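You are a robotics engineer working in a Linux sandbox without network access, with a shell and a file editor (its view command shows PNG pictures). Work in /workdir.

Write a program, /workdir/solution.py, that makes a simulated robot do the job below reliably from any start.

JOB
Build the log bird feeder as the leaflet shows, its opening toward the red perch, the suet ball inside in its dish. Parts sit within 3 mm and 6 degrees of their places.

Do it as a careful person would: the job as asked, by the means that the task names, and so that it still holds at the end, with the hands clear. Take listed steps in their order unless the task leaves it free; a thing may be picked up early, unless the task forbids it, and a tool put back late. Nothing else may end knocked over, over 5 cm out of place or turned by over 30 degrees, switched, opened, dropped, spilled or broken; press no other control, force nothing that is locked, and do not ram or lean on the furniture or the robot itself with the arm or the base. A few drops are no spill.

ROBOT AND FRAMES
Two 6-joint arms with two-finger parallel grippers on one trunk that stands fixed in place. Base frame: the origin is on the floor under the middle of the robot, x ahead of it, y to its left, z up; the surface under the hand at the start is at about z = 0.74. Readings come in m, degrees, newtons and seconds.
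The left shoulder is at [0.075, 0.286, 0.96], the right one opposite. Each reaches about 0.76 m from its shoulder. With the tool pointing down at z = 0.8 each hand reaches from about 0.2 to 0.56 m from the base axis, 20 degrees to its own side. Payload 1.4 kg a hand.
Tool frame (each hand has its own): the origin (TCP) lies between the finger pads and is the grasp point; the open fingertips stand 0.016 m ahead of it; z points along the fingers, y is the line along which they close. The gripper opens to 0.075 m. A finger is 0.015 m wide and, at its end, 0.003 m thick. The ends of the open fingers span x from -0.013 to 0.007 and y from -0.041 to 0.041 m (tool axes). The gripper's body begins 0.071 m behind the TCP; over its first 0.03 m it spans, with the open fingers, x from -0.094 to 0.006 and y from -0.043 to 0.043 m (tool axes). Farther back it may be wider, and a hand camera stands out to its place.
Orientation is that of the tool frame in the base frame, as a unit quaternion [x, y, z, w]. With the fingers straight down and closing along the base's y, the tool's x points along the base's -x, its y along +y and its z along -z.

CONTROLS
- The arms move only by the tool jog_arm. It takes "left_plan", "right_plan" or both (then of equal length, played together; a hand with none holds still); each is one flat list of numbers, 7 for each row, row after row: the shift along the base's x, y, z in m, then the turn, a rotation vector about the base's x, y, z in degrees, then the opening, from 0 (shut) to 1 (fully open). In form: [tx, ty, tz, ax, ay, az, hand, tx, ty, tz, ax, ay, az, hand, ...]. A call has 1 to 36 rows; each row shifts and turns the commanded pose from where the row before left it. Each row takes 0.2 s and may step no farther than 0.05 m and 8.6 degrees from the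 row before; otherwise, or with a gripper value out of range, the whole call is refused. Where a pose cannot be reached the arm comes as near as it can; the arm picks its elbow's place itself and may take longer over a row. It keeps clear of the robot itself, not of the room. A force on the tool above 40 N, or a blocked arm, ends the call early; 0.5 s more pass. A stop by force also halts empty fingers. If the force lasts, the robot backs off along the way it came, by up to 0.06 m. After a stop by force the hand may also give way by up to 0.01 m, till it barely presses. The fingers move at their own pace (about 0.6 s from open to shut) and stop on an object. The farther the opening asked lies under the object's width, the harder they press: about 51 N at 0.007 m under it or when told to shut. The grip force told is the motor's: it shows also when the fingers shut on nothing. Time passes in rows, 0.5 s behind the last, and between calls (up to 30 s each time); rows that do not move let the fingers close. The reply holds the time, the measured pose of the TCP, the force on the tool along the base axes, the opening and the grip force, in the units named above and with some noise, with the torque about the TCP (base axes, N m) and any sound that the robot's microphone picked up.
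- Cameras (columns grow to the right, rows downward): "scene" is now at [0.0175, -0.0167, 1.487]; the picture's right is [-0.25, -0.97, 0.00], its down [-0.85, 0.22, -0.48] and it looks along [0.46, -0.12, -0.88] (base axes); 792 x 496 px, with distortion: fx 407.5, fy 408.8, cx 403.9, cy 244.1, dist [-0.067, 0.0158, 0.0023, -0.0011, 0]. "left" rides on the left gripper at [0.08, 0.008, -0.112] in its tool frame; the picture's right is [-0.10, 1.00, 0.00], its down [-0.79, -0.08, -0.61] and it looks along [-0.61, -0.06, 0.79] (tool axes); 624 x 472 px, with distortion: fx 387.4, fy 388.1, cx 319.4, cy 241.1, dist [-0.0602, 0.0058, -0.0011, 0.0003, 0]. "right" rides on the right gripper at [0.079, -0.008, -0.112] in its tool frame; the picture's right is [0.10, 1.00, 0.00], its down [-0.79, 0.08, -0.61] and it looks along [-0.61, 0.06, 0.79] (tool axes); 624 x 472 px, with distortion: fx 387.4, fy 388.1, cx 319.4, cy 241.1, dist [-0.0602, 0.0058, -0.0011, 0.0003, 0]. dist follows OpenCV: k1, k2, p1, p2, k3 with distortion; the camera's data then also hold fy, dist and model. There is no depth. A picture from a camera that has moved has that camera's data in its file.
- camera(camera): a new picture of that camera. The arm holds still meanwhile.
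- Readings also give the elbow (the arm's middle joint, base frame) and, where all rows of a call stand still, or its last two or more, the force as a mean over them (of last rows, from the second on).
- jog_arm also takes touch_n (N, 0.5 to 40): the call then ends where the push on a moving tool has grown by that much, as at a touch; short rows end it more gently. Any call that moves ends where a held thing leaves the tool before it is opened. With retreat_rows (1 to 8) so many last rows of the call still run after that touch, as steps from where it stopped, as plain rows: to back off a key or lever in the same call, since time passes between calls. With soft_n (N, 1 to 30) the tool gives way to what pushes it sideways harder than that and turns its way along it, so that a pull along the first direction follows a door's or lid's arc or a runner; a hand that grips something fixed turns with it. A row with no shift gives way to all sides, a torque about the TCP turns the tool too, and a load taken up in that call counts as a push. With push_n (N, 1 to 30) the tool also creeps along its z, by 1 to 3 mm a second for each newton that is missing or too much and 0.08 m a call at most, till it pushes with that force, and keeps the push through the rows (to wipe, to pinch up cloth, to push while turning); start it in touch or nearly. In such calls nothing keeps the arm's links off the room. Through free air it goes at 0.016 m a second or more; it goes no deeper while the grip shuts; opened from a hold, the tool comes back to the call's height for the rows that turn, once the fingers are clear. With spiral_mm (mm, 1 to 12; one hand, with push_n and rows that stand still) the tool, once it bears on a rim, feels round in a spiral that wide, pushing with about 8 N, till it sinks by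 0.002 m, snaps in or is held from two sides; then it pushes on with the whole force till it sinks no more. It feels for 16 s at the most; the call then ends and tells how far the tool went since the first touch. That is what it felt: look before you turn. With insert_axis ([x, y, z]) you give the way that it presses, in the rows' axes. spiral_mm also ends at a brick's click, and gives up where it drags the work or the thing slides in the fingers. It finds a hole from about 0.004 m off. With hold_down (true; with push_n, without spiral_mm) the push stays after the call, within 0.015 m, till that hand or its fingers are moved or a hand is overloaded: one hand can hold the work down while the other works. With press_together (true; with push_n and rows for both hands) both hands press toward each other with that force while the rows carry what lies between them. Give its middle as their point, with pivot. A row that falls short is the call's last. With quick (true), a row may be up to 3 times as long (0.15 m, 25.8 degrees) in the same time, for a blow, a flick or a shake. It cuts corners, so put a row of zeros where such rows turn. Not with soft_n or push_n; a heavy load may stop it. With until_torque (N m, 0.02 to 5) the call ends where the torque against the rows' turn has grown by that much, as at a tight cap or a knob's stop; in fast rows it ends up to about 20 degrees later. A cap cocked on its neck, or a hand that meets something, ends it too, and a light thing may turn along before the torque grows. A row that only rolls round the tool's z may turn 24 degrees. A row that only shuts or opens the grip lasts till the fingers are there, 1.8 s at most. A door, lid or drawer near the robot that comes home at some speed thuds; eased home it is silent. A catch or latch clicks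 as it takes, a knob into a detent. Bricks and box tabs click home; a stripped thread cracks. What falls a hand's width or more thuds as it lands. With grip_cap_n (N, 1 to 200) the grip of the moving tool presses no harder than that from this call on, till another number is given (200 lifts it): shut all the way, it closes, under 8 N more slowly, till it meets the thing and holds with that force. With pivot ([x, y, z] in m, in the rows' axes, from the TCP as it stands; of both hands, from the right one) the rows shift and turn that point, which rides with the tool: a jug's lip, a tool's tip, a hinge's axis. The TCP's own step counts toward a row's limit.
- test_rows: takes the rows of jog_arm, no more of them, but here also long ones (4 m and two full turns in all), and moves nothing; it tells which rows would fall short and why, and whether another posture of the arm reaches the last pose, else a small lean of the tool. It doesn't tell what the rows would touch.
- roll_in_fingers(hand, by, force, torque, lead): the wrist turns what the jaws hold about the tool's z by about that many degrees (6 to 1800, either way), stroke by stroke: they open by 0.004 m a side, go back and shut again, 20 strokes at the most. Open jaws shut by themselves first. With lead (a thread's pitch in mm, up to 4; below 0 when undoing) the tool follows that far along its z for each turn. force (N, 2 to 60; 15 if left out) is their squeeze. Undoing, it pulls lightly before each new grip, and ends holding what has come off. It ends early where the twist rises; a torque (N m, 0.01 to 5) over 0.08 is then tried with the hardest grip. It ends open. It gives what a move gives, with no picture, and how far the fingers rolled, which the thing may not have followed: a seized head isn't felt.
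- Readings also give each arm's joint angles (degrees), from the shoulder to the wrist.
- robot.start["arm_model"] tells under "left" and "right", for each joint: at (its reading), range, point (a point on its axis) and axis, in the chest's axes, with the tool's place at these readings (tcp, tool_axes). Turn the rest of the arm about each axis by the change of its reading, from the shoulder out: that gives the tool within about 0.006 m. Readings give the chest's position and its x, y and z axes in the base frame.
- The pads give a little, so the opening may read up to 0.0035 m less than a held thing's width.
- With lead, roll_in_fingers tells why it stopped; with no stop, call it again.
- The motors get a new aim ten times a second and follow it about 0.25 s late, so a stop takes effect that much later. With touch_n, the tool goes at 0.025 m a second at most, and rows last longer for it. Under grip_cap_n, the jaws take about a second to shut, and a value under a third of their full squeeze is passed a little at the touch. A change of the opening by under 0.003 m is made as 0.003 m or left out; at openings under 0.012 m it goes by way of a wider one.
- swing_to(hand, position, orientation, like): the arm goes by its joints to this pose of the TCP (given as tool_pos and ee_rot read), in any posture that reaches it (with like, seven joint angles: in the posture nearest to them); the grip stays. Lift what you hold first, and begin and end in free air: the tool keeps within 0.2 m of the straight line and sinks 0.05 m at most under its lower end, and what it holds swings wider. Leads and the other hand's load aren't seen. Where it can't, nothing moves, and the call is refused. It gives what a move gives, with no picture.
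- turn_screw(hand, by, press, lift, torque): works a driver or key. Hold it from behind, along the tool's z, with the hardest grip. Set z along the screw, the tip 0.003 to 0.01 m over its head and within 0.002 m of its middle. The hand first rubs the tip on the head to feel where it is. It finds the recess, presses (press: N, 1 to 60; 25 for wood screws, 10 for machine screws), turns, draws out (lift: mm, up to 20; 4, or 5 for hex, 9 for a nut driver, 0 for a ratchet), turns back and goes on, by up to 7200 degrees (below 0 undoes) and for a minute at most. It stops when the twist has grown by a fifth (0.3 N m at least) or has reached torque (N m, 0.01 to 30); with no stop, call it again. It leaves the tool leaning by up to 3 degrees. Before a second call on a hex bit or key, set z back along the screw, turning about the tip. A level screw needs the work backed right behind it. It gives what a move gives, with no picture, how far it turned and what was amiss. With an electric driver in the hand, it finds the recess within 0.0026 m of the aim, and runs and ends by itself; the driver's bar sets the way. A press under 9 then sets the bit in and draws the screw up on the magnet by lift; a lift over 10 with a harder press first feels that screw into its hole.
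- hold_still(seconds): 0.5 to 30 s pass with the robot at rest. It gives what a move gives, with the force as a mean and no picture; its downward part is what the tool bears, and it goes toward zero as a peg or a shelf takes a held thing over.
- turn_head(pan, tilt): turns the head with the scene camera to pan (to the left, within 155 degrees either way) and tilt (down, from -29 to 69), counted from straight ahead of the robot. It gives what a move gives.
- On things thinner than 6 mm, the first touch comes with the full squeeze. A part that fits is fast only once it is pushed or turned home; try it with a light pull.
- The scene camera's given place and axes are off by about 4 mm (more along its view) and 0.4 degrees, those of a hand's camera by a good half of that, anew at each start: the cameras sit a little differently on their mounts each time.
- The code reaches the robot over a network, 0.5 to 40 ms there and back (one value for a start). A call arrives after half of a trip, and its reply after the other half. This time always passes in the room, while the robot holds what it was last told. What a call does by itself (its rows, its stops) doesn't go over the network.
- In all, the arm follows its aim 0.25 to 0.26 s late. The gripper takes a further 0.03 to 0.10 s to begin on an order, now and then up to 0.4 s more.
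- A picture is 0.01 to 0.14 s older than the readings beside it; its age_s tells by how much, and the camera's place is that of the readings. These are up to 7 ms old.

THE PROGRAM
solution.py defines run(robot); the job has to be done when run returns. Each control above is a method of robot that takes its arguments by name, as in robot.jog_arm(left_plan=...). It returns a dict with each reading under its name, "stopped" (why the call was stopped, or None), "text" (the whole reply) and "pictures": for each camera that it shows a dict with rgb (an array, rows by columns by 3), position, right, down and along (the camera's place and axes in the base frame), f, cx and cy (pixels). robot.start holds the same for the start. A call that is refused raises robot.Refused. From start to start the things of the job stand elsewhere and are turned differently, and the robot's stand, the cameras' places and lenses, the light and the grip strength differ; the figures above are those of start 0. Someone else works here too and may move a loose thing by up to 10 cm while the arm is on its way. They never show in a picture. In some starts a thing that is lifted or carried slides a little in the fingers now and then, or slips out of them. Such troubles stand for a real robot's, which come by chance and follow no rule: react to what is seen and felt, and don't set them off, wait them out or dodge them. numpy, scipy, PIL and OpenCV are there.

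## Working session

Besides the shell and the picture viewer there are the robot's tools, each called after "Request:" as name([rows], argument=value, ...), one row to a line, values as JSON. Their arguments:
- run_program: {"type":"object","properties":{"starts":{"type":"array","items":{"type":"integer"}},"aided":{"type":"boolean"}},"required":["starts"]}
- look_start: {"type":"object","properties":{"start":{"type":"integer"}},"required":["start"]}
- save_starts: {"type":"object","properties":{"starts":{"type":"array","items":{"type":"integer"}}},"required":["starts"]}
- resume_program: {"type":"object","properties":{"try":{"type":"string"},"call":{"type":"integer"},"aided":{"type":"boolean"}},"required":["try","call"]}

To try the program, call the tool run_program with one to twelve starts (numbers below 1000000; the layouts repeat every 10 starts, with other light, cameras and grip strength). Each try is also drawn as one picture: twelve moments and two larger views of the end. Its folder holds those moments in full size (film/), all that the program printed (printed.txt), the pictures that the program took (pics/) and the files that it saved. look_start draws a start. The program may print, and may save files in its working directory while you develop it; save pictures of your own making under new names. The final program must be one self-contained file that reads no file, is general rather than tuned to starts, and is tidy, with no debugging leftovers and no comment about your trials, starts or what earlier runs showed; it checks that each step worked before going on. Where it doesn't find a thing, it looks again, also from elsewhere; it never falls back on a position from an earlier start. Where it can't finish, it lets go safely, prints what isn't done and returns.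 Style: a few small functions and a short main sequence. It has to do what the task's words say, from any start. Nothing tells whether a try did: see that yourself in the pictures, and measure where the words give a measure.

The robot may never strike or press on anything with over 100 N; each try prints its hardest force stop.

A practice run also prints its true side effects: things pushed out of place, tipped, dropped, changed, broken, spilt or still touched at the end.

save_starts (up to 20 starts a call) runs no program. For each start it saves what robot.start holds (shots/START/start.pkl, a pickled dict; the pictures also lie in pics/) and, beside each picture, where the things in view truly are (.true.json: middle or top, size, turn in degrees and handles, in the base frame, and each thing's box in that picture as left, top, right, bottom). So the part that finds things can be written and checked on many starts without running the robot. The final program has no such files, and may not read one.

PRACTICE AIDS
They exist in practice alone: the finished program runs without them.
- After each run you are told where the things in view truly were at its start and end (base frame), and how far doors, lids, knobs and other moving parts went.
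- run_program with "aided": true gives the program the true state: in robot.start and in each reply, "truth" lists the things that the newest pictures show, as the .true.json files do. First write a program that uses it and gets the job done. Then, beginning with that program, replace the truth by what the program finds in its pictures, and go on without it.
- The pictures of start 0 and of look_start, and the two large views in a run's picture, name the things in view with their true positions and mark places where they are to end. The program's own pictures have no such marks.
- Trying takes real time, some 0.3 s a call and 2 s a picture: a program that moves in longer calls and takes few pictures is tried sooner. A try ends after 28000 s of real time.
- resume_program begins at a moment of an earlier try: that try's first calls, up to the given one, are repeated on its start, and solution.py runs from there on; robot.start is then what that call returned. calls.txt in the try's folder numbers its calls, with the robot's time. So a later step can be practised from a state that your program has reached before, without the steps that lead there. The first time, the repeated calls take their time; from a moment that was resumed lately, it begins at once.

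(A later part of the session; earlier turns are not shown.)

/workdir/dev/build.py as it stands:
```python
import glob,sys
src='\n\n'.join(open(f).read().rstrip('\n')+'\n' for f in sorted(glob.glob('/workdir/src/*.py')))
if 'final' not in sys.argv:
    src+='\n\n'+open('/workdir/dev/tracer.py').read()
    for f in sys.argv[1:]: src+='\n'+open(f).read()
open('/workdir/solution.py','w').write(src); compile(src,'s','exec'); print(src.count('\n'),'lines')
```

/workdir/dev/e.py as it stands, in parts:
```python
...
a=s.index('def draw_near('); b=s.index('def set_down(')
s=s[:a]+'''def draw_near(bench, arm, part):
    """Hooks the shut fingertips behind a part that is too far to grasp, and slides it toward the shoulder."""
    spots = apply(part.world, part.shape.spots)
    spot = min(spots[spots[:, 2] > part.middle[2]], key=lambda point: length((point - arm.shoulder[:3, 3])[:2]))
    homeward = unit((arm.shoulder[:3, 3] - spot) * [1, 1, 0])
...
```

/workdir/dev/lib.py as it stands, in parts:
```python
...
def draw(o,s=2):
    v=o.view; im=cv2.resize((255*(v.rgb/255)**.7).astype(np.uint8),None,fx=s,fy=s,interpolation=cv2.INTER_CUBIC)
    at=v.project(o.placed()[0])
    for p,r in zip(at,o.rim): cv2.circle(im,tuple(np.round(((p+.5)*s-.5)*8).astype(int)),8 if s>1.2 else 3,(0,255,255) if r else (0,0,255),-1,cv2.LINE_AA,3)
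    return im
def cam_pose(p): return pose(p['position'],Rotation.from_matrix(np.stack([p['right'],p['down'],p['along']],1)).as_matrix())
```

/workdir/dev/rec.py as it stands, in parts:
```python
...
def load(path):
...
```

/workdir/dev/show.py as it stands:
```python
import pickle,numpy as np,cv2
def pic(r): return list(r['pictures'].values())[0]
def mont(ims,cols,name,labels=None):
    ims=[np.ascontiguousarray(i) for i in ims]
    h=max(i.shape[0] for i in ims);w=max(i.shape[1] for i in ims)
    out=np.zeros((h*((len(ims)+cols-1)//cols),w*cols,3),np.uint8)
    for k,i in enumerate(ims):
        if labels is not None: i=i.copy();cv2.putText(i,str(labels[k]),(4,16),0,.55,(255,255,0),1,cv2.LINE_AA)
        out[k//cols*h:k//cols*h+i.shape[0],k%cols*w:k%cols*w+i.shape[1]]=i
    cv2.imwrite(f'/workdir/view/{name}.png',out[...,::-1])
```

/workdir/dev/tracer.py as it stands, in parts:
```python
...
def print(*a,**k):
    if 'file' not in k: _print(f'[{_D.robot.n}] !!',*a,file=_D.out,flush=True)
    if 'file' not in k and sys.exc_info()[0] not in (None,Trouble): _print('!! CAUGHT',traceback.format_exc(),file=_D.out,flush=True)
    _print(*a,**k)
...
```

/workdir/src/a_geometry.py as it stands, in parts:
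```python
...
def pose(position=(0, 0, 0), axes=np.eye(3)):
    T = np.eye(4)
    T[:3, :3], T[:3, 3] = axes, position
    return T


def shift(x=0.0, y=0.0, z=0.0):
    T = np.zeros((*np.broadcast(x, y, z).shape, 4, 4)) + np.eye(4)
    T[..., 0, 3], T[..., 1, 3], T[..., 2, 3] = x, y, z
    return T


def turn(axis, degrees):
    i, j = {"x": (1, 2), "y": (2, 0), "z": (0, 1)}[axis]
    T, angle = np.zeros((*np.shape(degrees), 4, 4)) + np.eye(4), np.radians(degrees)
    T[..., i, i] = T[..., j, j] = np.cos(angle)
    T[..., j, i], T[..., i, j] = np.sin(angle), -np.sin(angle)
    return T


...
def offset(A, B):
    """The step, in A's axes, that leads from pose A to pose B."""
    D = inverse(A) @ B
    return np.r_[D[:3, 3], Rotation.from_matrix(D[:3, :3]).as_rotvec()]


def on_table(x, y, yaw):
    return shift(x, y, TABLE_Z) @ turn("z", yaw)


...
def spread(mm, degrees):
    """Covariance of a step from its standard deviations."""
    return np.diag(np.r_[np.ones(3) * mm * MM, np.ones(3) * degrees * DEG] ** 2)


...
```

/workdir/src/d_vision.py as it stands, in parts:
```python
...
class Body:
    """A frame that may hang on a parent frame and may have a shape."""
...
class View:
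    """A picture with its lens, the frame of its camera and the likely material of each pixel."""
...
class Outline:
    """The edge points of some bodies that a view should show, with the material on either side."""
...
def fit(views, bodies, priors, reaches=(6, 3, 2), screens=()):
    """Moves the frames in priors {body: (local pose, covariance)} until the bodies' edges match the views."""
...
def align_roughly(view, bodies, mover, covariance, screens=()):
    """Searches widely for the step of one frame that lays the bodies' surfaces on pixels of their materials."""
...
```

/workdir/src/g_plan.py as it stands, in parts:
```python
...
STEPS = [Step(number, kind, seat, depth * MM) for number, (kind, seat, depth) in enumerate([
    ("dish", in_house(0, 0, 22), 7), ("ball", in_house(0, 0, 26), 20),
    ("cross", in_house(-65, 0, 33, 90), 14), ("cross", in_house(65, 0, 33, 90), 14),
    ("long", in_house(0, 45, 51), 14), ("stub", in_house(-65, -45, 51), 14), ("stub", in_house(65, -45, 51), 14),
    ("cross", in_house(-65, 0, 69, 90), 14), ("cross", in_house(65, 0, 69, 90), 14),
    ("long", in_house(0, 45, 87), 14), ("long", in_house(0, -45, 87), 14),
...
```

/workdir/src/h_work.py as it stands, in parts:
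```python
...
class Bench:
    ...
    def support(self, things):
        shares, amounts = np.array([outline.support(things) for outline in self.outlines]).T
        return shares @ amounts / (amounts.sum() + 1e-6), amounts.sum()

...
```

```bash
cd /workdir/dev; cat > pm.py <<'E'
import sys,glob,cv2,numpy as np
from show import mont
r,s=sys.argv[1].split('_'); d=f'/workdir/runs/{int(r):03d}_start{s}/pics/'
o=dict(a.split('=') for a in sys.argv[2:] if '=' in a); ns=[a for a in sys.argv[2:] if '=' not in a]
ims=[]
for n in ns:
    im=cv2.imread(glob.glob(d+f'{int(n):03d}_*.png')[0])[...,::-1]
    if 'crop' in o: a,b,c,e=map(int,o['crop'].split(',')); im=im[b:e,a:c]
    k=float(o.get('s',1)); ims.append(cv2.resize((255*(im/255)**.75).astype(np.uint8),None,fx=k,fy=k,interpolation=cv2.INTER_CUBIC))
mont(ims,int(o.get('cols',3)),'a',ns)
E
python pm.py 25_2000 537 543 546 549 553 541 544 547 550 554 cols=5 crop=130,60,500,400
```

```text
(no output)
```

View /workdir/view/a.png

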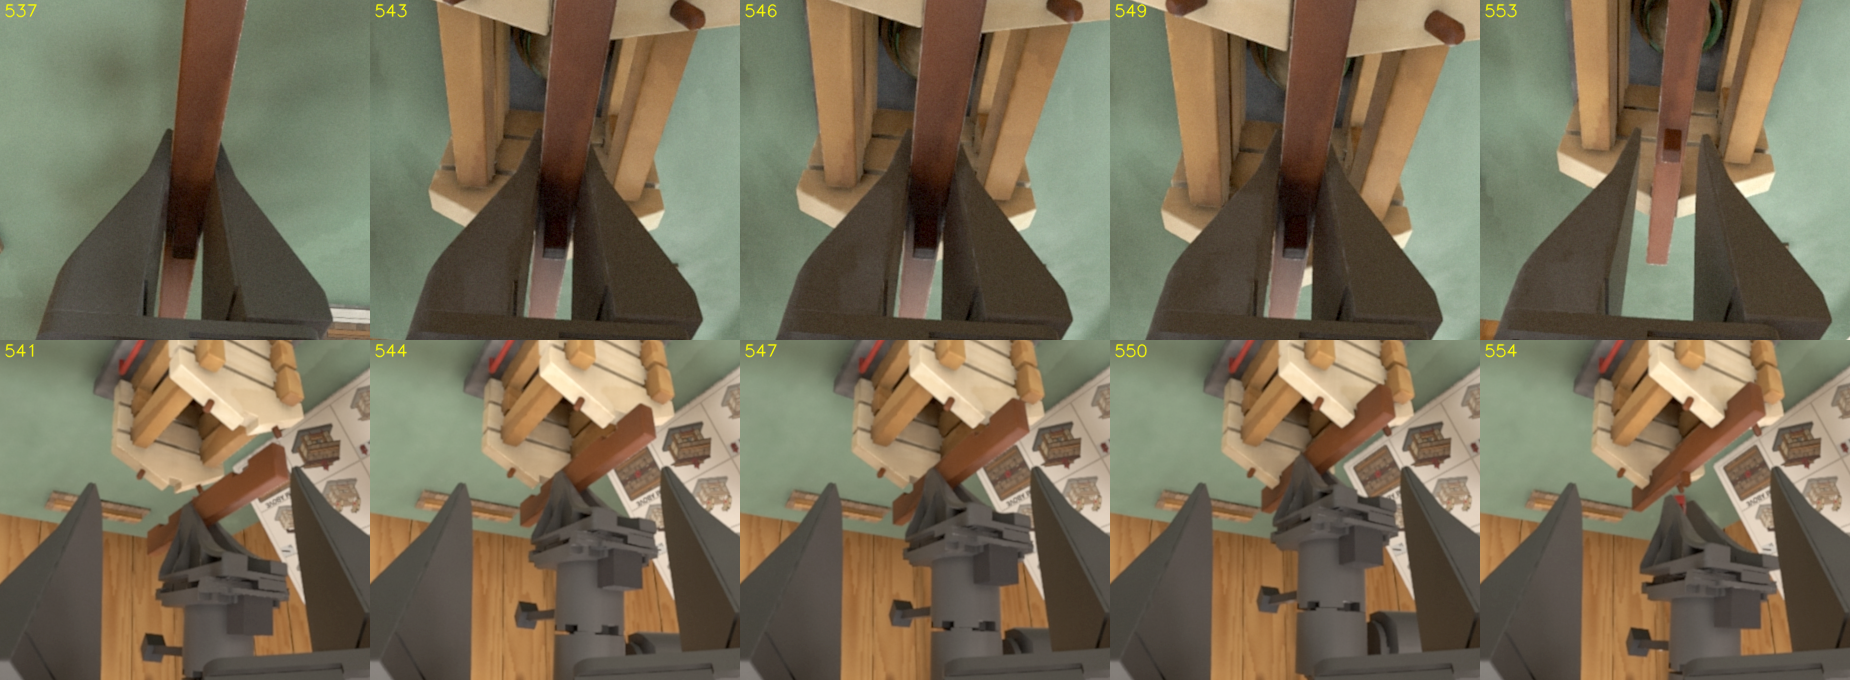

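```bash
cd /workdir/dev; python pm.py 25_2000 575 581 587 590 593 596 600 576 582 588 591 594 597 601 cols=7 crop=130,20,500,400 s=0.75
```

```text
(no output)
```

View /workdir/view/a.png

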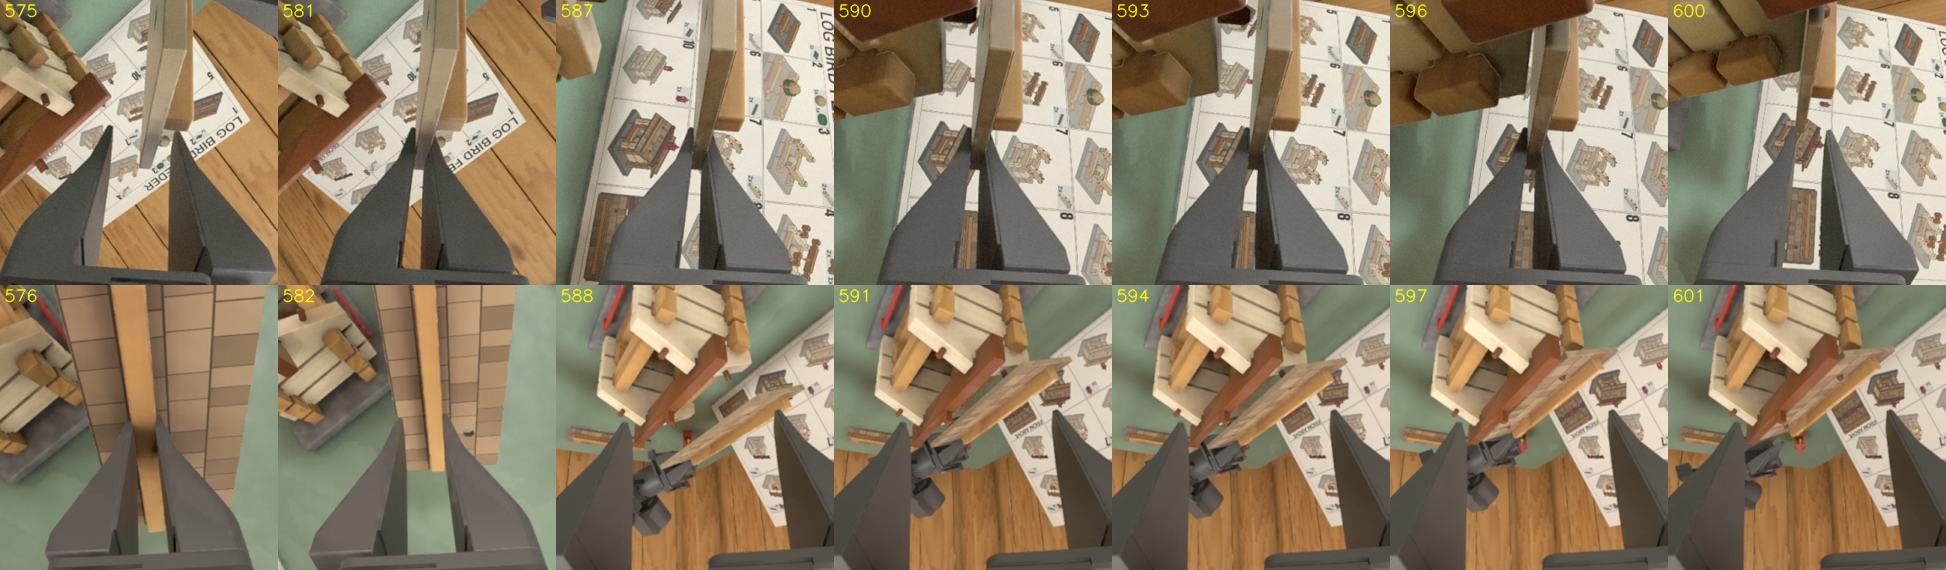

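```bash
cd /workdir/dev; export OMP_NUM_THREADS=1; cat > pf.py <<'E'
from lib import *
def getpic(d,n):
    f=glob.glob(d+f'/pics/{n:03d}_*.png')[0]; p=json.load(open(f[:-4]+'.json')); p['rgb']=cv2.imread(f)[...,::-1]; return p
def house(n,y):
    base=Body(on_table(.505,y,-90),'base'); return base,[Body(s.seat,s.kind,base) for s in STEPS[:n]]
def reg(p,things):
    cam=Body(cam_pose(p)); v=View(p,cam); T=cam.local; C=spread(20,4)
    align_roughly(v,things,cam,C); o,_=fit([v],things,{cam:(T,C)},(14,10,5,3,2)); return v,o[0]
if __name__=='__main__':
  d='/workdir/runs/025_start2000'; ims=[]; ns=[]
  for n,k in [(553,14),(554,14),(573,14),(588,14),(591,14),(597,14),(601,15),(617,15),(618,15),(630,16),(631,16),(648,16),(649,16),(651,16),(652,16)]:
    base,parts=house(k,-.2); r=parts[13]
    v,o=reg(getpic(d,n),[base]+[p for p in parts if p is not r])
    best=None
    for a in (0,-8,8,-16,16):
        r.local=STEPS[13].seat@shift(z=.007)@turn('x',a)@shift(z=-.007)
        oo,_=fit([v],[r],{r:(r.local,spread([1,2,1],[8,.5,.5]))},(5,3,2),[base]+[p for p in parts if p is not r])
        s=oo[0].support([r]); 
        if best is None or s[0]*s[1]>best[0]: best=(s[0]*s[1],s,r.local)
    r.local=best[2]
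    print(n,np.round(o.support(o.bodies),2),np.round(best[1],2),offset(STEPS[13].seat@pose(r.shape.middle),r.local@pose(r.shape.middle))*U)
    ims.append(draw(Outline(v,[base]+parts),1)); ns.append(n)
  mont([ims[i] for i in (0,1,9,10,11,12)],3,'a',[ns[i] for i in (0,1,9,10,11,12)])
E
python pf.py
```

```text
553 [  0.37 543.03] [  0.6  102.05] [ 0.32  0.55 -0.18 -0.02 -0.1  -0.09]
554 [  0.51 478.02] [ 0.71 78.  ] [ 0.32  0.79 -0.6   0.34  0.1  -0.  ]
573 [  0.4  529.66] [ 0.72 73.07] [ 0.44  0.83 -0.74  0.33 -0.27 -0.09]
588 [  0.52 463.61] [ 0.65 82.28] [ 0.2   0.51 -0.42  0.15 -0.13 -0.05]
591 [  0.49 462.31] [ 0.61 82.43] [ 0.25  0.48 -0.22  0.22 -0.14 -0.03]
597 [  0.47 462.33] [ 0.54 82.46] [ 0.08  0.45  0.08 -0.03 -0.04 -0.01]
601 [  0.46 534.93] [ 0.65 82.36] [ 0.52  0.75 -0.76  0.6  -0.12 -0.01]
617 [  0.04 663.13] [  0.04 121.88] [ -0.21   5.53   0.63 -11.87  -0.11   0.11]
618 [  0.34 548.94] [ 0.44 81.3 ] [-0.06  0.1  -0.6  -1.13  0.13 -0.22]
630 [  0.11 438.4 ] [ 0.19 67.45] [ -0.34   3.49  -1.59 -17.21  -1.11   0.56]
631 [  0.48 539.03] [ 0.61 58.52] [ 0.32  1.32 -0.6  -0.58  0.06  0.33]
648 [0. 0.] [0. 0.] [0. 0. 0. 0. 0. 0.]
649 [  0.51 440.17] [ 0.69 57.28] [ 0.52  1.46 -0.91 -0.38  0.15  0.36]
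651 [  0.24 147.64] [  0.04 122.21] [ 0.03 -1.81  0.31  1.67 -0.15 -0.11]
652 [  0.49 442.53] [ 0.6  57.33] [ 0.45  1.35 -0.71 -0.78  0.18  0.44]
```

View /workdir/view/a.png

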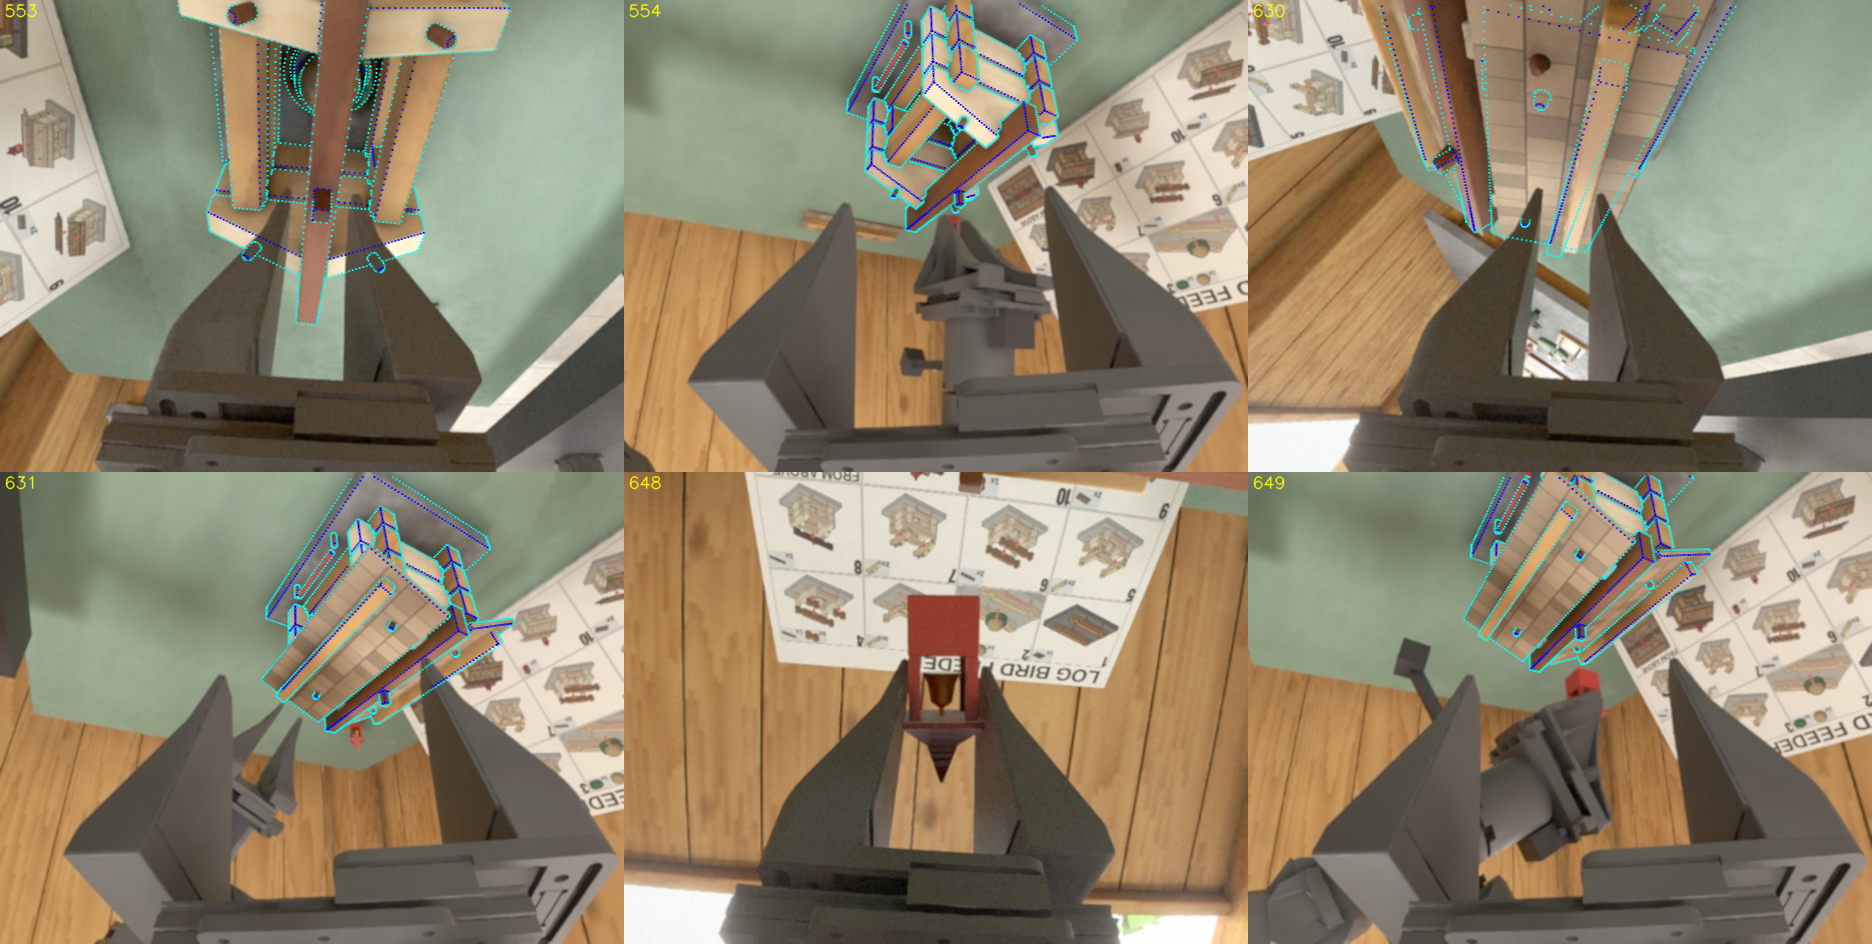

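```bash
cd /workdir/dev; python pm.py 25_2000 651 654 657 660 663 667 670 674 678 681 684 688 cols=6 crop=170,0,470,330 s=0.95; cp ../view/a.png ../view/b.png;  python pm.py 25_2000 652 655 658 661 664 668 671 675 679 682 685 689 cols=6 crop=270,100,420,240 s=1.9; python - <<'E'
import cv2,numpy as np
a=cv2.imread('/workdir/view/a.png');b=cv2.imread('/workdir/view/b.png');cv2.imwrite('/workdir/view/a.png',np.vstack([b,a]))
E
```

```text
(no output)
```

View /workdir/view/a.png

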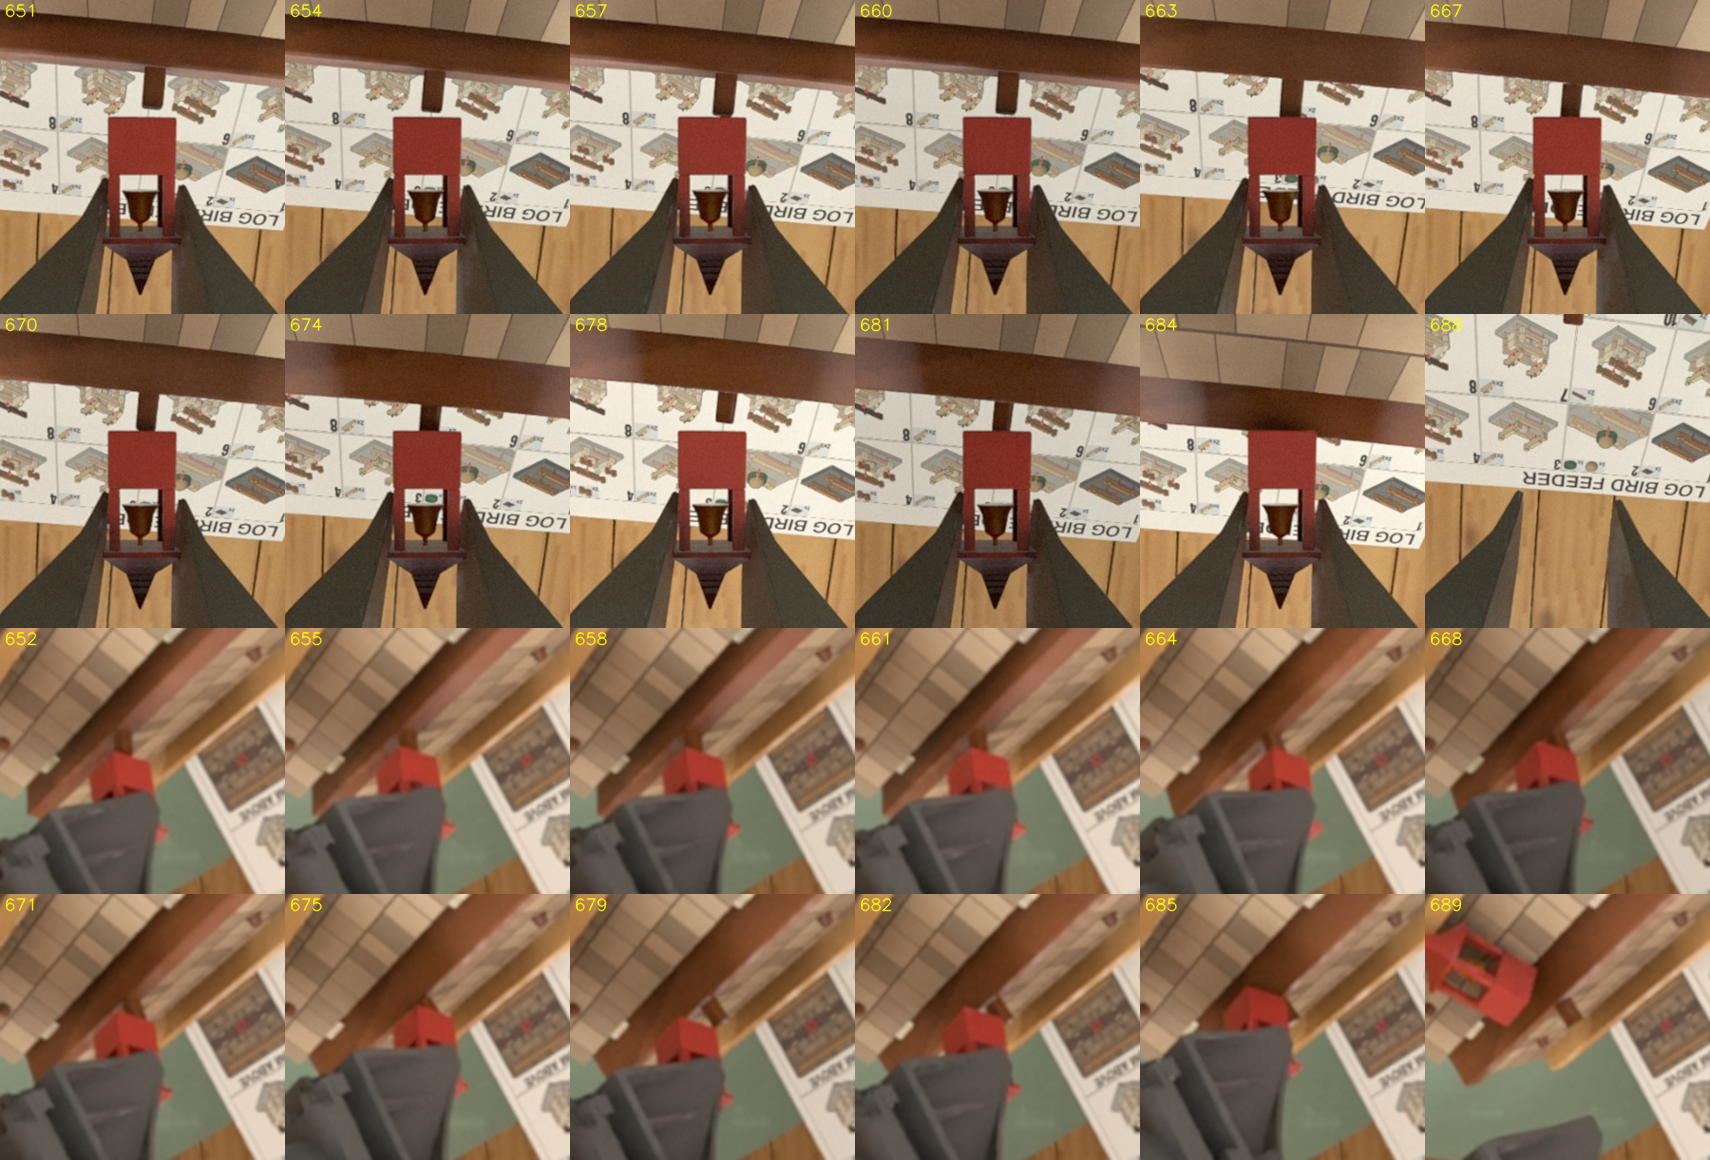

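```bash
cd /workdir/dev; python build.py
```

```text
1962 lines
```

Request:
run_program(starts=[2000,2006,3001,3002,3003,3004,3005,3007])

```text
start 2000: the program ran to its end; ended at 2653 s after 1391 calls; force stops 0; side effects: none; picture: runs/026_start2000/film.png
truly, at the start (base frame, m): pale cross log middle [0.647, -0.247, 0.756], turned -61.0 degrees; pale cross log middle [0.335, -0.08, 0.756], turned 2.0 degrees; pale cross log middle [0.389, 0.029, 0.756], turned -17.0 degrees; pale cross log middle [0.503, 0.221, 0.756], turned 2.0 degrees; long log middle [0.504, -0.393, 0.756], turned 11.0 degrees; long log middle [0.246, -0.298, 0.756], turned -100.0 degrees; long log middle [0.384, -0.454, 0.756], turned -6.0 degrees; corner stub middle [0.496, -0.58, 0.756], turned 37.0 degrees; corner stub middle [0.41, -0.555, 0.756], turned 118.0 degrees; pale gable middle [0.571, 0.071, 0.764], turned -81.0 degrees; pale gable middle [0.675, 0.045, 0.764], turned -91.0 degrees; dark ridge beam middle [0.525, -0.502, 0.762], turned 0.0 degrees; shingle roof panel middle [0.352, 0.196, 0.75], turned -78.0 degrees; shingle roof panel middle [0.554, -0.671, 0.75], turned -178.0 degrees; red bell turret middle [0.724, -0.537, 0.773], turned 122.0 degrees; green feed dish middle [0.65, -0.097, 0.75], turned -168.0 degrees
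truly, at the end (base frame, m): pale cross log middle [0.507, -0.263, 0.825], turned 0.0 degrees; pale cross log middle [0.506, -0.134, 0.789], turned 0.0 degrees; pale cross log middle [0.507, -0.133, 0.825], turned 0.0 degrees; pale cross log middle [0.506, -0.264, 0.789], turned 180.0 degrees; long log middle [0.553, -0.197, 0.843], turned 90.0 degrees; long log middle [0.463, -0.197, 0.843], turned 90.0 degrees; long log middle [0.551, -0.199, 0.807], turned 90.0 degrees; corner stub middle [0.461, -0.134, 0.807], turned -90.0 degrees; pale gable middle [0.508, -0.132, 0.869], turned 0.0 degrees; pale gable middle [0.508, -0.262, 0.869], turned 180.0 degrees; dark ridge beam middle [0.514, -0.197, 0.9], turned 90.0 degrees; shingle roof panel middle [0.563, -0.196, 0.882], turned 90.0 degrees; shingle roof panel middle [0.453, -0.196, 0.882], turned -90.0 degrees; red bell turret middle [0.462, -0.195, 0.9], turned 0.0 degrees
Trouble: the dish does not go into its seat
Trouble: the cross is not where it was
Trouble: the cross is not where it was
Trouble: the turret is not where it was
Trouble: the turret is not where it was
Trouble: the turret is not where it was
Trouble: the turret does not sit right
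Trouble: the turret does not sit right
Trouble: the turret does not sit right
Trouble: the turret does not sit right
Trouble: the turret does not sit right
Trouble: the turret does not sit right
Trouble: the turret does not sit right
Trouble: the turret does not sit right
Trouble: the turret does not sit right
Trouble: the turret does not sit right
Not done: turret

start 2006: the program ran to its end; ended at 1094 s after 558 calls; force stops 0; side effects: none; picture: runs/026_start2006/film.png
truly, at the start (base frame, m): pale cross log middle [0.398, -0.106, 0.756], turned 176.0 degrees; pale cross log middle [0.429, -0.059, 0.756], turned -7.0 degrees; pale cross log middle [0.256, -0.023, 0.756], turned -2.0 degrees; pale cross log middle [0.464, 0.014, 0.756], turned -159.0 degrees; long log middle [0.314, -0.576, 0.756], turned 100.0 degrees; long log middle [0.475, -0.462, 0.756], turned -2.0 degrees; long log middle [0.5, -0.5, 0.756], turned -1.0 degrees; corner stub middle [0.519, -0.579, 0.756], turned 19.0 degrees; corner stub middle [0.652, -0.433, 0.756], turned -58.0 degrees; pale gable middle [0.588, -0.011, 0.764], turned -91.0 degrees; pale gable middle [0.753, 0.006, 0.764], turned 1.0 degrees; dark ridge beam middle [0.522, -0.534, 0.762], turned 0.0 degrees; shingle roof panel middle [0.444, 0.222, 0.75], turned 147.0 degrees; shingle roof panel middle [0.545, -0.694, 0.75], turned -173.0 degrees; red bell turret middle [0.659, -0.495, 0.773], turned 74.0 degrees; green feed dish middle [0.649, -0.145, 0.75], turned -15.0 degrees
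truly, at the end (base frame, m): pale cross log middle [0.506, -0.185, 0.789], turned -180.0 degrees; pale cross log middle [0.505, -0.315, 0.789], turned 0.0 degrees; pale cross log middle [0.506, -0.184, 0.825], turned -180.0 degrees; pale cross log middle [0.507, -0.314, 0.825], turned -180.0 degrees; long log middle [0.551, -0.25, 0.807], turned -90.0 degrees; long log middle [0.552, -0.249, 0.843], turned -90.0 degrees; long log middle [0.462, -0.249, 0.843], turned 90.0 degrees; corner stub middle [0.46, -0.185, 0.807], turned 90.0 degrees; pale gable middle [0.507, -0.183, 0.869], turned 0.0 degrees; pale gable middle [0.508, -0.313, 0.869], turned 0.0 degrees; dark ridge beam middle [0.508, -0.248, 0.9], turned 91.0 degrees; shingle roof panel middle [0.562, -0.247, 0.882], turned 91.0 degrees; shingle roof panel middle [0.453, -0.249, 0.882], turned -89.0 degrees; red bell turret middle [0.508, -0.248, 0.941], turned 92.0 degrees

start 3001: the program ran to its end; ended at 1268 s after 650 calls; force stops 0; side effects: none; picture: runs/026_start3001/film.png
truly, at the start (base frame, m): pale cross log middle [0.47, -0.042, 0.756], turned -6.0 degrees; pale cross log middle [0.467, 0.004, 0.756], turned 0.0 degrees; pale cross log middle [0.341, 0.066, 0.756], turned -17.0 degrees; pale cross log middle [0.494, 0.082, 0.756], turned -32.0 degrees; long log middle [0.486, -0.356, 0.756], turned 1.0 degrees; long log middle [0.497, -0.395, 0.756], turned 2.0 degrees; long log middle [0.439, -0.437, 0.756], turned 179.0 degrees; corner stub middle [0.399, -0.546, 0.756], turned -52.0 degrees; corner stub middle [0.662, -0.576, 0.756], turned 163.0 degrees; pale gable middle [0.616, 0.089, 0.764], turned -93.0 degrees; pale gable middle [0.752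, 0.127, 0.764], turned -6.0 degrees; dark ridge beam middle [0.453, -0.48, 0.762], turned 3.0 degrees; shingle roof panel middle [0.548, 0.268, 0.75], turned 153.0 degrees; shingle roof panel middle [0.572, -0.682, 0.75], turned -165.0 degrees; red bell turret middle [0.649, -0.329, 0.773], turned -79.0 degrees; green feed dish middle [0.655, -0.034, 0.75], turned -78.0 degrees
truly, at the end (base frame, m): pale cross log middle [0.505, -0.265, 0.825], turned 0.0 degrees; pale cross log middle [0.505, -0.135, 0.825], turned 0.0 degrees; pale cross log middle [0.505, -0.136, 0.789], turned 0.0 degrees; pale cross log middle [0.506, -0.265, 0.789], turned 0.0 degrees; long log middle [0.461, -0.2, 0.843], turned 90.0 degrees; long log middle [0.551, -0.2, 0.843], turned 90.0 degrees; long log middle [0.55, -0.2, 0.807], turned 90.0 degrees; corner stub middle [0.46, -0.135, 0.807], turned 90.0 degrees; corner stub middle [0.46, -0.266, 0.807], turned -90.0 degrees; pale gable middle [0.507, -0.265, 0.869], turned 0.0 degrees; pale gable middle [0.507, -0.135, 0.869], turned 0.0 degrees; dark ridge beam middle [0.507, -0.2, 0.9], turned -90.0 degrees; shingle roof panel middle [0.561, -0.2, 0.882], turned 90.0 degrees; shingle roof panel middle [0.452, -0.199, 0.882], turned -90.0 degrees; red bell turret middle [0.507, -0.2, 0.941], turned 0.0 degrees; green fir sign middle [0.358, 0.872, 0.77], turned -90.0 degrees
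Trouble: the cross is not where it was

start 3002: the program ran to its end; ended at 1022 s after 548 calls; force stops 0; side effects: none; picture: runs/026_start3002/film.png
truly, at the start (base frame, m): pale cross log middle [0.362, -0.058, 0.756], turned -109.0 degrees; pale cross log middle [0.453, 0.165, 0.756], turned 8.0 degrees; pale cross log middle [0.402, 0.546, 0.756], turned -14.0 degrees; pale cross log middle [0.267, 0.232, 0.756], turned 133.0 degrees; long log middle [0.537, -0.148, 0.756], turned 1.0 degrees; long log middle [0.525, -0.186, 0.756], turned -2.0 degrees; long log middle [0.466, -0.54, 0.756], turned -171.0 degrees; corner stub middle [0.246, -0.252, 0.756], turned 153.0 degrees; corner stub middle [0.263, -0.1, 0.756], turned 90.0 degrees; pale gable middle [0.589, 0.303, 0.764], turned -96.0 degrees; pale gable middle [0.501, 0.307, 0.764], turned 124.0 degrees; dark ridge beam middle [0.543, -0.247, 0.762], turned 6.0 degrees; shingle roof panel middle [0.513, 0.434, 0.75], turned 0.0 degrees; shingle roof panel middle [0.464, -0.428, 0.75], turned -173.0 degrees; red bell turret middle [0.708, -0.268, 0.773], turned -37.0 degrees; green feed dish middle [0.622, 0.167, 0.75], turned 100.0 degrees
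truly, at the end (base frame, m): pale cross log middle [0.506, -0.065, 0.789], turned 180.0 degrees; pale cross log middle [0.507, 0.066, 0.825], turned -1.0 degrees; pale cross log middle [0.506, 0.066, 0.789], turned 0.0 degrees; pale cross log middle [0.507, -0.064, 0.825], turned -1.0 degrees; long log middle [0.462, 0.002, 0.843], turned 89.0 degrees; long log middle [0.551, 0.001, 0.843], turned 90.0 degrees; long log middle [0.551, 0.001, 0.807], turned -90.0 degrees; corner stub middle [0.461, 0.066, 0.807], turned 90.0 degrees; pale gable middle [0.506, -0.064, 0.869], turned 179.0 degrees; pale gable middle [0.507, 0.066, 0.869], turned 180.0 degrees; dark ridge beam middle [0.506, 0.001, 0.9], turned 89.0 degrees; shingle roof panel middle [0.561, 0.0, 0.882], turned 89.0 degrees; shingle roof panel middle [0.452, 0.001, 0.882], turned -91.0 degrees; red bell turret middle [0.506, 0.001, 0.941], turned 90.0 degrees

start 3003: the program ran to its end; ended at 1103 s after 576 calls; force stops 0; side effects: none; picture: runs/026_start3003/film.png
truly, at the start (base frame, m): pale cross log middle [0.315, -0.173, 0.756], turned -144.0 degrees; pale cross log middle [0.503, -0.04, 0.756], turned -6.0 degrees; pale cross log middle [0.45, 0.055, 0.756], turned -14.0 degrees; pale cross log middle [0.465, 0.105, 0.756], turned 0.0 degrees; long log middle [0.317, -0.46, 0.756], turned 6.0 degrees; long log middle [0.514, -0.382, 0.756], turned 12.0 degrees; long log middle [0.691, -0.562, 0.756], turned 108.0 degrees; corner stub middle [0.404, -0.54, 0.756], turned -8.0 degrees; corner stub middle [0.541, -0.607, 0.756], turned -142.0 degrees; pale gable middle [0.601, 0.304, 0.764], turned 0.0 degrees; pale gable middle [0.637, 0.043, 0.764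], turned 153.0 degrees; dark ridge beam middle [0.515, -0.5, 0.762], turned 0.0 degrees; shingle roof panel middle [0.502, 0.2, 0.75], turned 11.0 degrees; shingle roof panel middle [0.382, -0.668, 0.75], turned 149.0 degrees; red bell turret middle [0.309, -0.336, 0.773], turned 141.0 degrees; green feed dish middle [0.642, -0.221, 0.75], turned 154.0 degrees
truly, at the end (base frame, m): pale cross log middle [0.506, -0.265, 0.789], turned 180.0 degrees; pale cross log middle [0.506, -0.265, 0.825], turned 0.0 degrees; pale cross log middle [0.506, -0.135, 0.789], turned 0.0 degrees; pale cross log middle [0.505, -0.135, 0.825], turned 0.0 degrees; long log middle [0.551, -0.2, 0.843], turned -90.0 degrees; long log middle [0.551, -0.2, 0.807], turned 90.0 degrees; long log middle [0.461, -0.199, 0.843], turned -90.0 degrees; corner stub middle [0.46, -0.135, 0.807], turned 90.0 degrees; corner stub middle [0.46, -0.265, 0.807], turned -90.0 degrees; pale gable middle [0.507, -0.135, 0.869], turned 0.0 degrees; pale gable middle [0.507, -0.265, 0.869], turned 0.0 degrees; dark ridge beam middle [0.507, -0.2, 0.9], turned -90.0 degrees; shingle roof panel middle [0.562, -0.201, 0.882], turned 90.0 degrees; shingle roof panel middle [0.452, -0.201, 0.882], turned -90.0 degrees; red bell turret middle [0.507, -0.2, 0.941], turned -180.0 degrees
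Trouble: the ball is not where it was

start 3004: the program ran to its end; ended at 1408 s after 761 calls; force stops 0; side effects: none; picture: runs/026_start3004/film.png
truly, at the start (base frame, m): pale cross log middle [0.436, -0.011, 0.756], turned 26.0 degrees; pale cross log middle [0.405, 0.115, 0.756], turned 4.0 degrees; pale cross log middle [0.44, 0.064, 0.756], turned 1.0 degrees; pale cross log middle [0.707, 0.138, 0.756], turned -6.0 degrees; long log middle [0.521, -0.351, 0.756], turned 11.0 degrees; long log middle [0.5, -0.407, 0.756], turned 0.0 degrees; long log middle [0.476, -0.452, 0.756], turned -6.0 degrees; corner stub middle [0.46, -0.518, 0.756], turned 97.0 degrees; corner stub middle [0.54, -0.559, 0.756], turned 167.0 degrees; pale gable middle [0.598, -0.001, 0.764], turned -115.0 degrees; pale gable middle [0.549, 0.328, 0.764], turned 21.0 degrees; dark ridge beam middle [0.718, -0.449, 0.762], turned 6.0 degrees; shingle roof panel middle [0.52, 0.235, 0.75], turned 0.0 degrees; shingle roof panel middle [0.606, -0.66, 0.75], turned -170.0 degrees; red bell turret middle [0.632, -0.171, 0.773], turned -116.0 degrees; green feed dish middle [0.368, -0.139, 0.75], turned 14.0 degrees
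truly, at the end (base frame, m): pale cross log middle [0.504, -0.265, 0.789], turned 0.0 degrees; pale cross log middle [0.506, -0.135, 0.789], turned 0.0 degrees; pale cross log middle [0.507, -0.134, 0.825], turned 0.0 degrees; pale cross log middle [0.506, -0.265, 0.825], turned 0.0 degrees; long log middle [0.552, -0.199, 0.843], turned 90.0 degrees; long log middle [0.462, -0.199, 0.843], turned 90.0 degrees; long log middle [0.55, -0.2, 0.807], turned 90.0 degrees; corner stub middle [0.461, -0.134, 0.807], turned 90.0 degrees; pale gable middle [0.507, -0.134, 0.869], turned 179.0 degrees; pale gable middle [0.507, -0.264, 0.869], turned -1.0 degrees; dark ridge beam middle [0.507, -0.199, 0.9], turned 90.0 degrees; shingle roof panel middle [0.561, -0.201, 0.882], turned 90.0 degrees; shingle roof panel middle [0.452, -0.198, 0.882], turned -90.0 degrees; red bell turret middle [0.507, -0.198, 0.941], turned -180.0 degrees
Trouble: the long does not sit right
Trouble: the long is not where it was

start 3005: the program ran to its end; ended at 1159 s after 594 calls; force stops 0; side effects: none; picture: runs/026_start3005/film.png
truly, at the start (base frame, m): pale cross log middle [0.477, -0.091, 0.756], turned 7.0 degrees; pale cross log middle [0.429, -0.012, 0.756], turned -2.0 degrees; pale cross log middle [0.487, 0.107, 0.756], turned -178.0 degrees; pale cross log middle [0.445, 0.052, 0.756], turned 11.0 degrees; long log middle [0.463, -0.396, 0.756], turned -2.0 degrees; long log middle [0.506, -0.44, 0.756], turned -2.0 degrees; long log middle [0.541, -0.49, 0.756], turned 0.0 degrees; corner stub middle [0.664, -0.687, 0.756], turned 47.0 degrees; corner stub middle [0.657, -0.329, 0.756], turned 44.0 degrees; pale gable middle [0.577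, -0.004, 0.764], turned -92.0 degrees; pale gable middle [0.676, -0.037, 0.764], turned 85.0 degrees; dark ridge beam middle [0.474, -0.549, 0.762], turned 2.0 degrees; shingle roof panel middle [0.535, 0.231, 0.75], turned -20.0 degrees; shingle roof panel middle [0.421, -0.706, 0.75], turned -51.0 degrees; red bell turret middle [0.608, -0.618, 0.773], turned -34.0 degrees; green feed dish middle [0.351, -0.21, 0.75], turned 88.0 degrees
truly, at the end (base frame, m): pale cross log middle [0.507, -0.315, 0.825], turned 0.0 degrees; pale cross log middle [0.507, -0.185, 0.825], turned 0.0 degrees; pale cross log middle [0.506, -0.185, 0.789], turned 180.0 degrees; pale cross log middle [0.506, -0.315, 0.789], turned 0.0 degrees; long log middle [0.551, -0.25, 0.807], turned 90.0 degrees; long log middle [0.553, -0.25, 0.843], turned 90.0 degrees; long log middle [0.463, -0.25, 0.843], turned 90.0 degrees; corner stub middle [0.461, -0.315, 0.807], turned 90.0 degrees; corner stub middle [0.461, -0.185, 0.807], turned 90.0 degrees; pale gable middle [0.508, -0.185, 0.869], turned 179.0 degrees; pale gable middle [0.508, -0.315, 0.869], turned -1.0 degrees; dark ridge beam middle [0.508, -0.249, 0.9], turned -90.0 degrees; shingle roof panel middle [0.563, -0.251, 0.882], turned 90.0 degrees; shingle roof panel middle [0.454, -0.248, 0.882], turned -91.0 degrees; red bell turret middle [0.508, -0.249, 0.941], turned -1.0 degrees
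Trouble: the gable has slipped out of the fingers

start 3007: the program ran to its end; ended at 1134 s after 586 calls; force stops 0; side effects: none; picture: runs/026_start3007/film.png
truly, at the start (base frame, m): pale cross log middle [0.464, -0.038, 0.756], turned 176.0 degrees; pale cross log middle [0.453, 0.005, 0.756], turned 4.0 degrees; pale cross log middle [0.376, 0.06, 0.756], turned -10.0 degrees; pale cross log middle [0.521, 0.115, 0.756], turned -2.0 degrees; long log middle [0.509, -0.355, 0.756], turned 178.0 degrees; long log middle [0.298, -0.435, 0.756], turned -108.0 degrees; long log middle [0.442, -0.431, 0.756], turned -24.0 degrees; corner stub middle [0.593, -0.44, 0.756], turned -176.0 degrees; pale gable middle [0.773, 0.122, 0.764], turned 121.0 degrees; pale gable middle [0.663, 0.114, 0.764], turned -75.0 degrees; dark ridge beam middle [0.517, -0.509, 0.762], turned 4.0 degrees; shingle roof panel middle [0.481, 0.258, 0.75], turned 22.0 degrees; red bell turret middle [0.656, -0.191, 0.773], turned 168.0 degrees; green feed dish middle [0.66, -0.03, 0.75], turned 108.0 degrees; suet ball middle [0.693, -0.511, 0.76], turned -127.0 degrees; feeder base middle [0.505, -0.2, 0.763], turned -90.0 degrees
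truly, at the end (base frame, m): pale cross log middle [0.505, -0.136, 0.825], turned -180.0 degrees; pale cross log middle [0.506, -0.266, 0.825], turned 0.0 degrees; pale cross log middle [0.505, -0.265, 0.789], turned 0.0 degrees; pale cross log middle [0.506, -0.135, 0.789], turned 0.0 degrees; long log middle [0.551, -0.201, 0.843], turned -90.0 degrees; long log middle [0.551, -0.2, 0.807], turned -90.0 degrees; long log middle [0.461, -0.201, 0.843], turned 90.0 degrees; corner stub middle [0.46, -0.135, 0.807], turned -90.0 degrees; pale gable middle [0.506, -0.266, 0.869], turned 0.0 degrees; pale gable middle [0.506, -0.136, 0.869], turned 0.0 degrees; dark ridge beam middle [0.506, -0.201, 0.9], turned -90.0 degrees; shingle roof panel middle [0.561, -0.2, 0.882], turned 90.0 degrees; shingle roof panel middle [0.451, -0.202, 0.882], turned -90.0 degrees; red bell turret middle [0.506, -0.202, 0.941], turned 180.0 degrees
Trouble: the long has slipped out of the fingers
```

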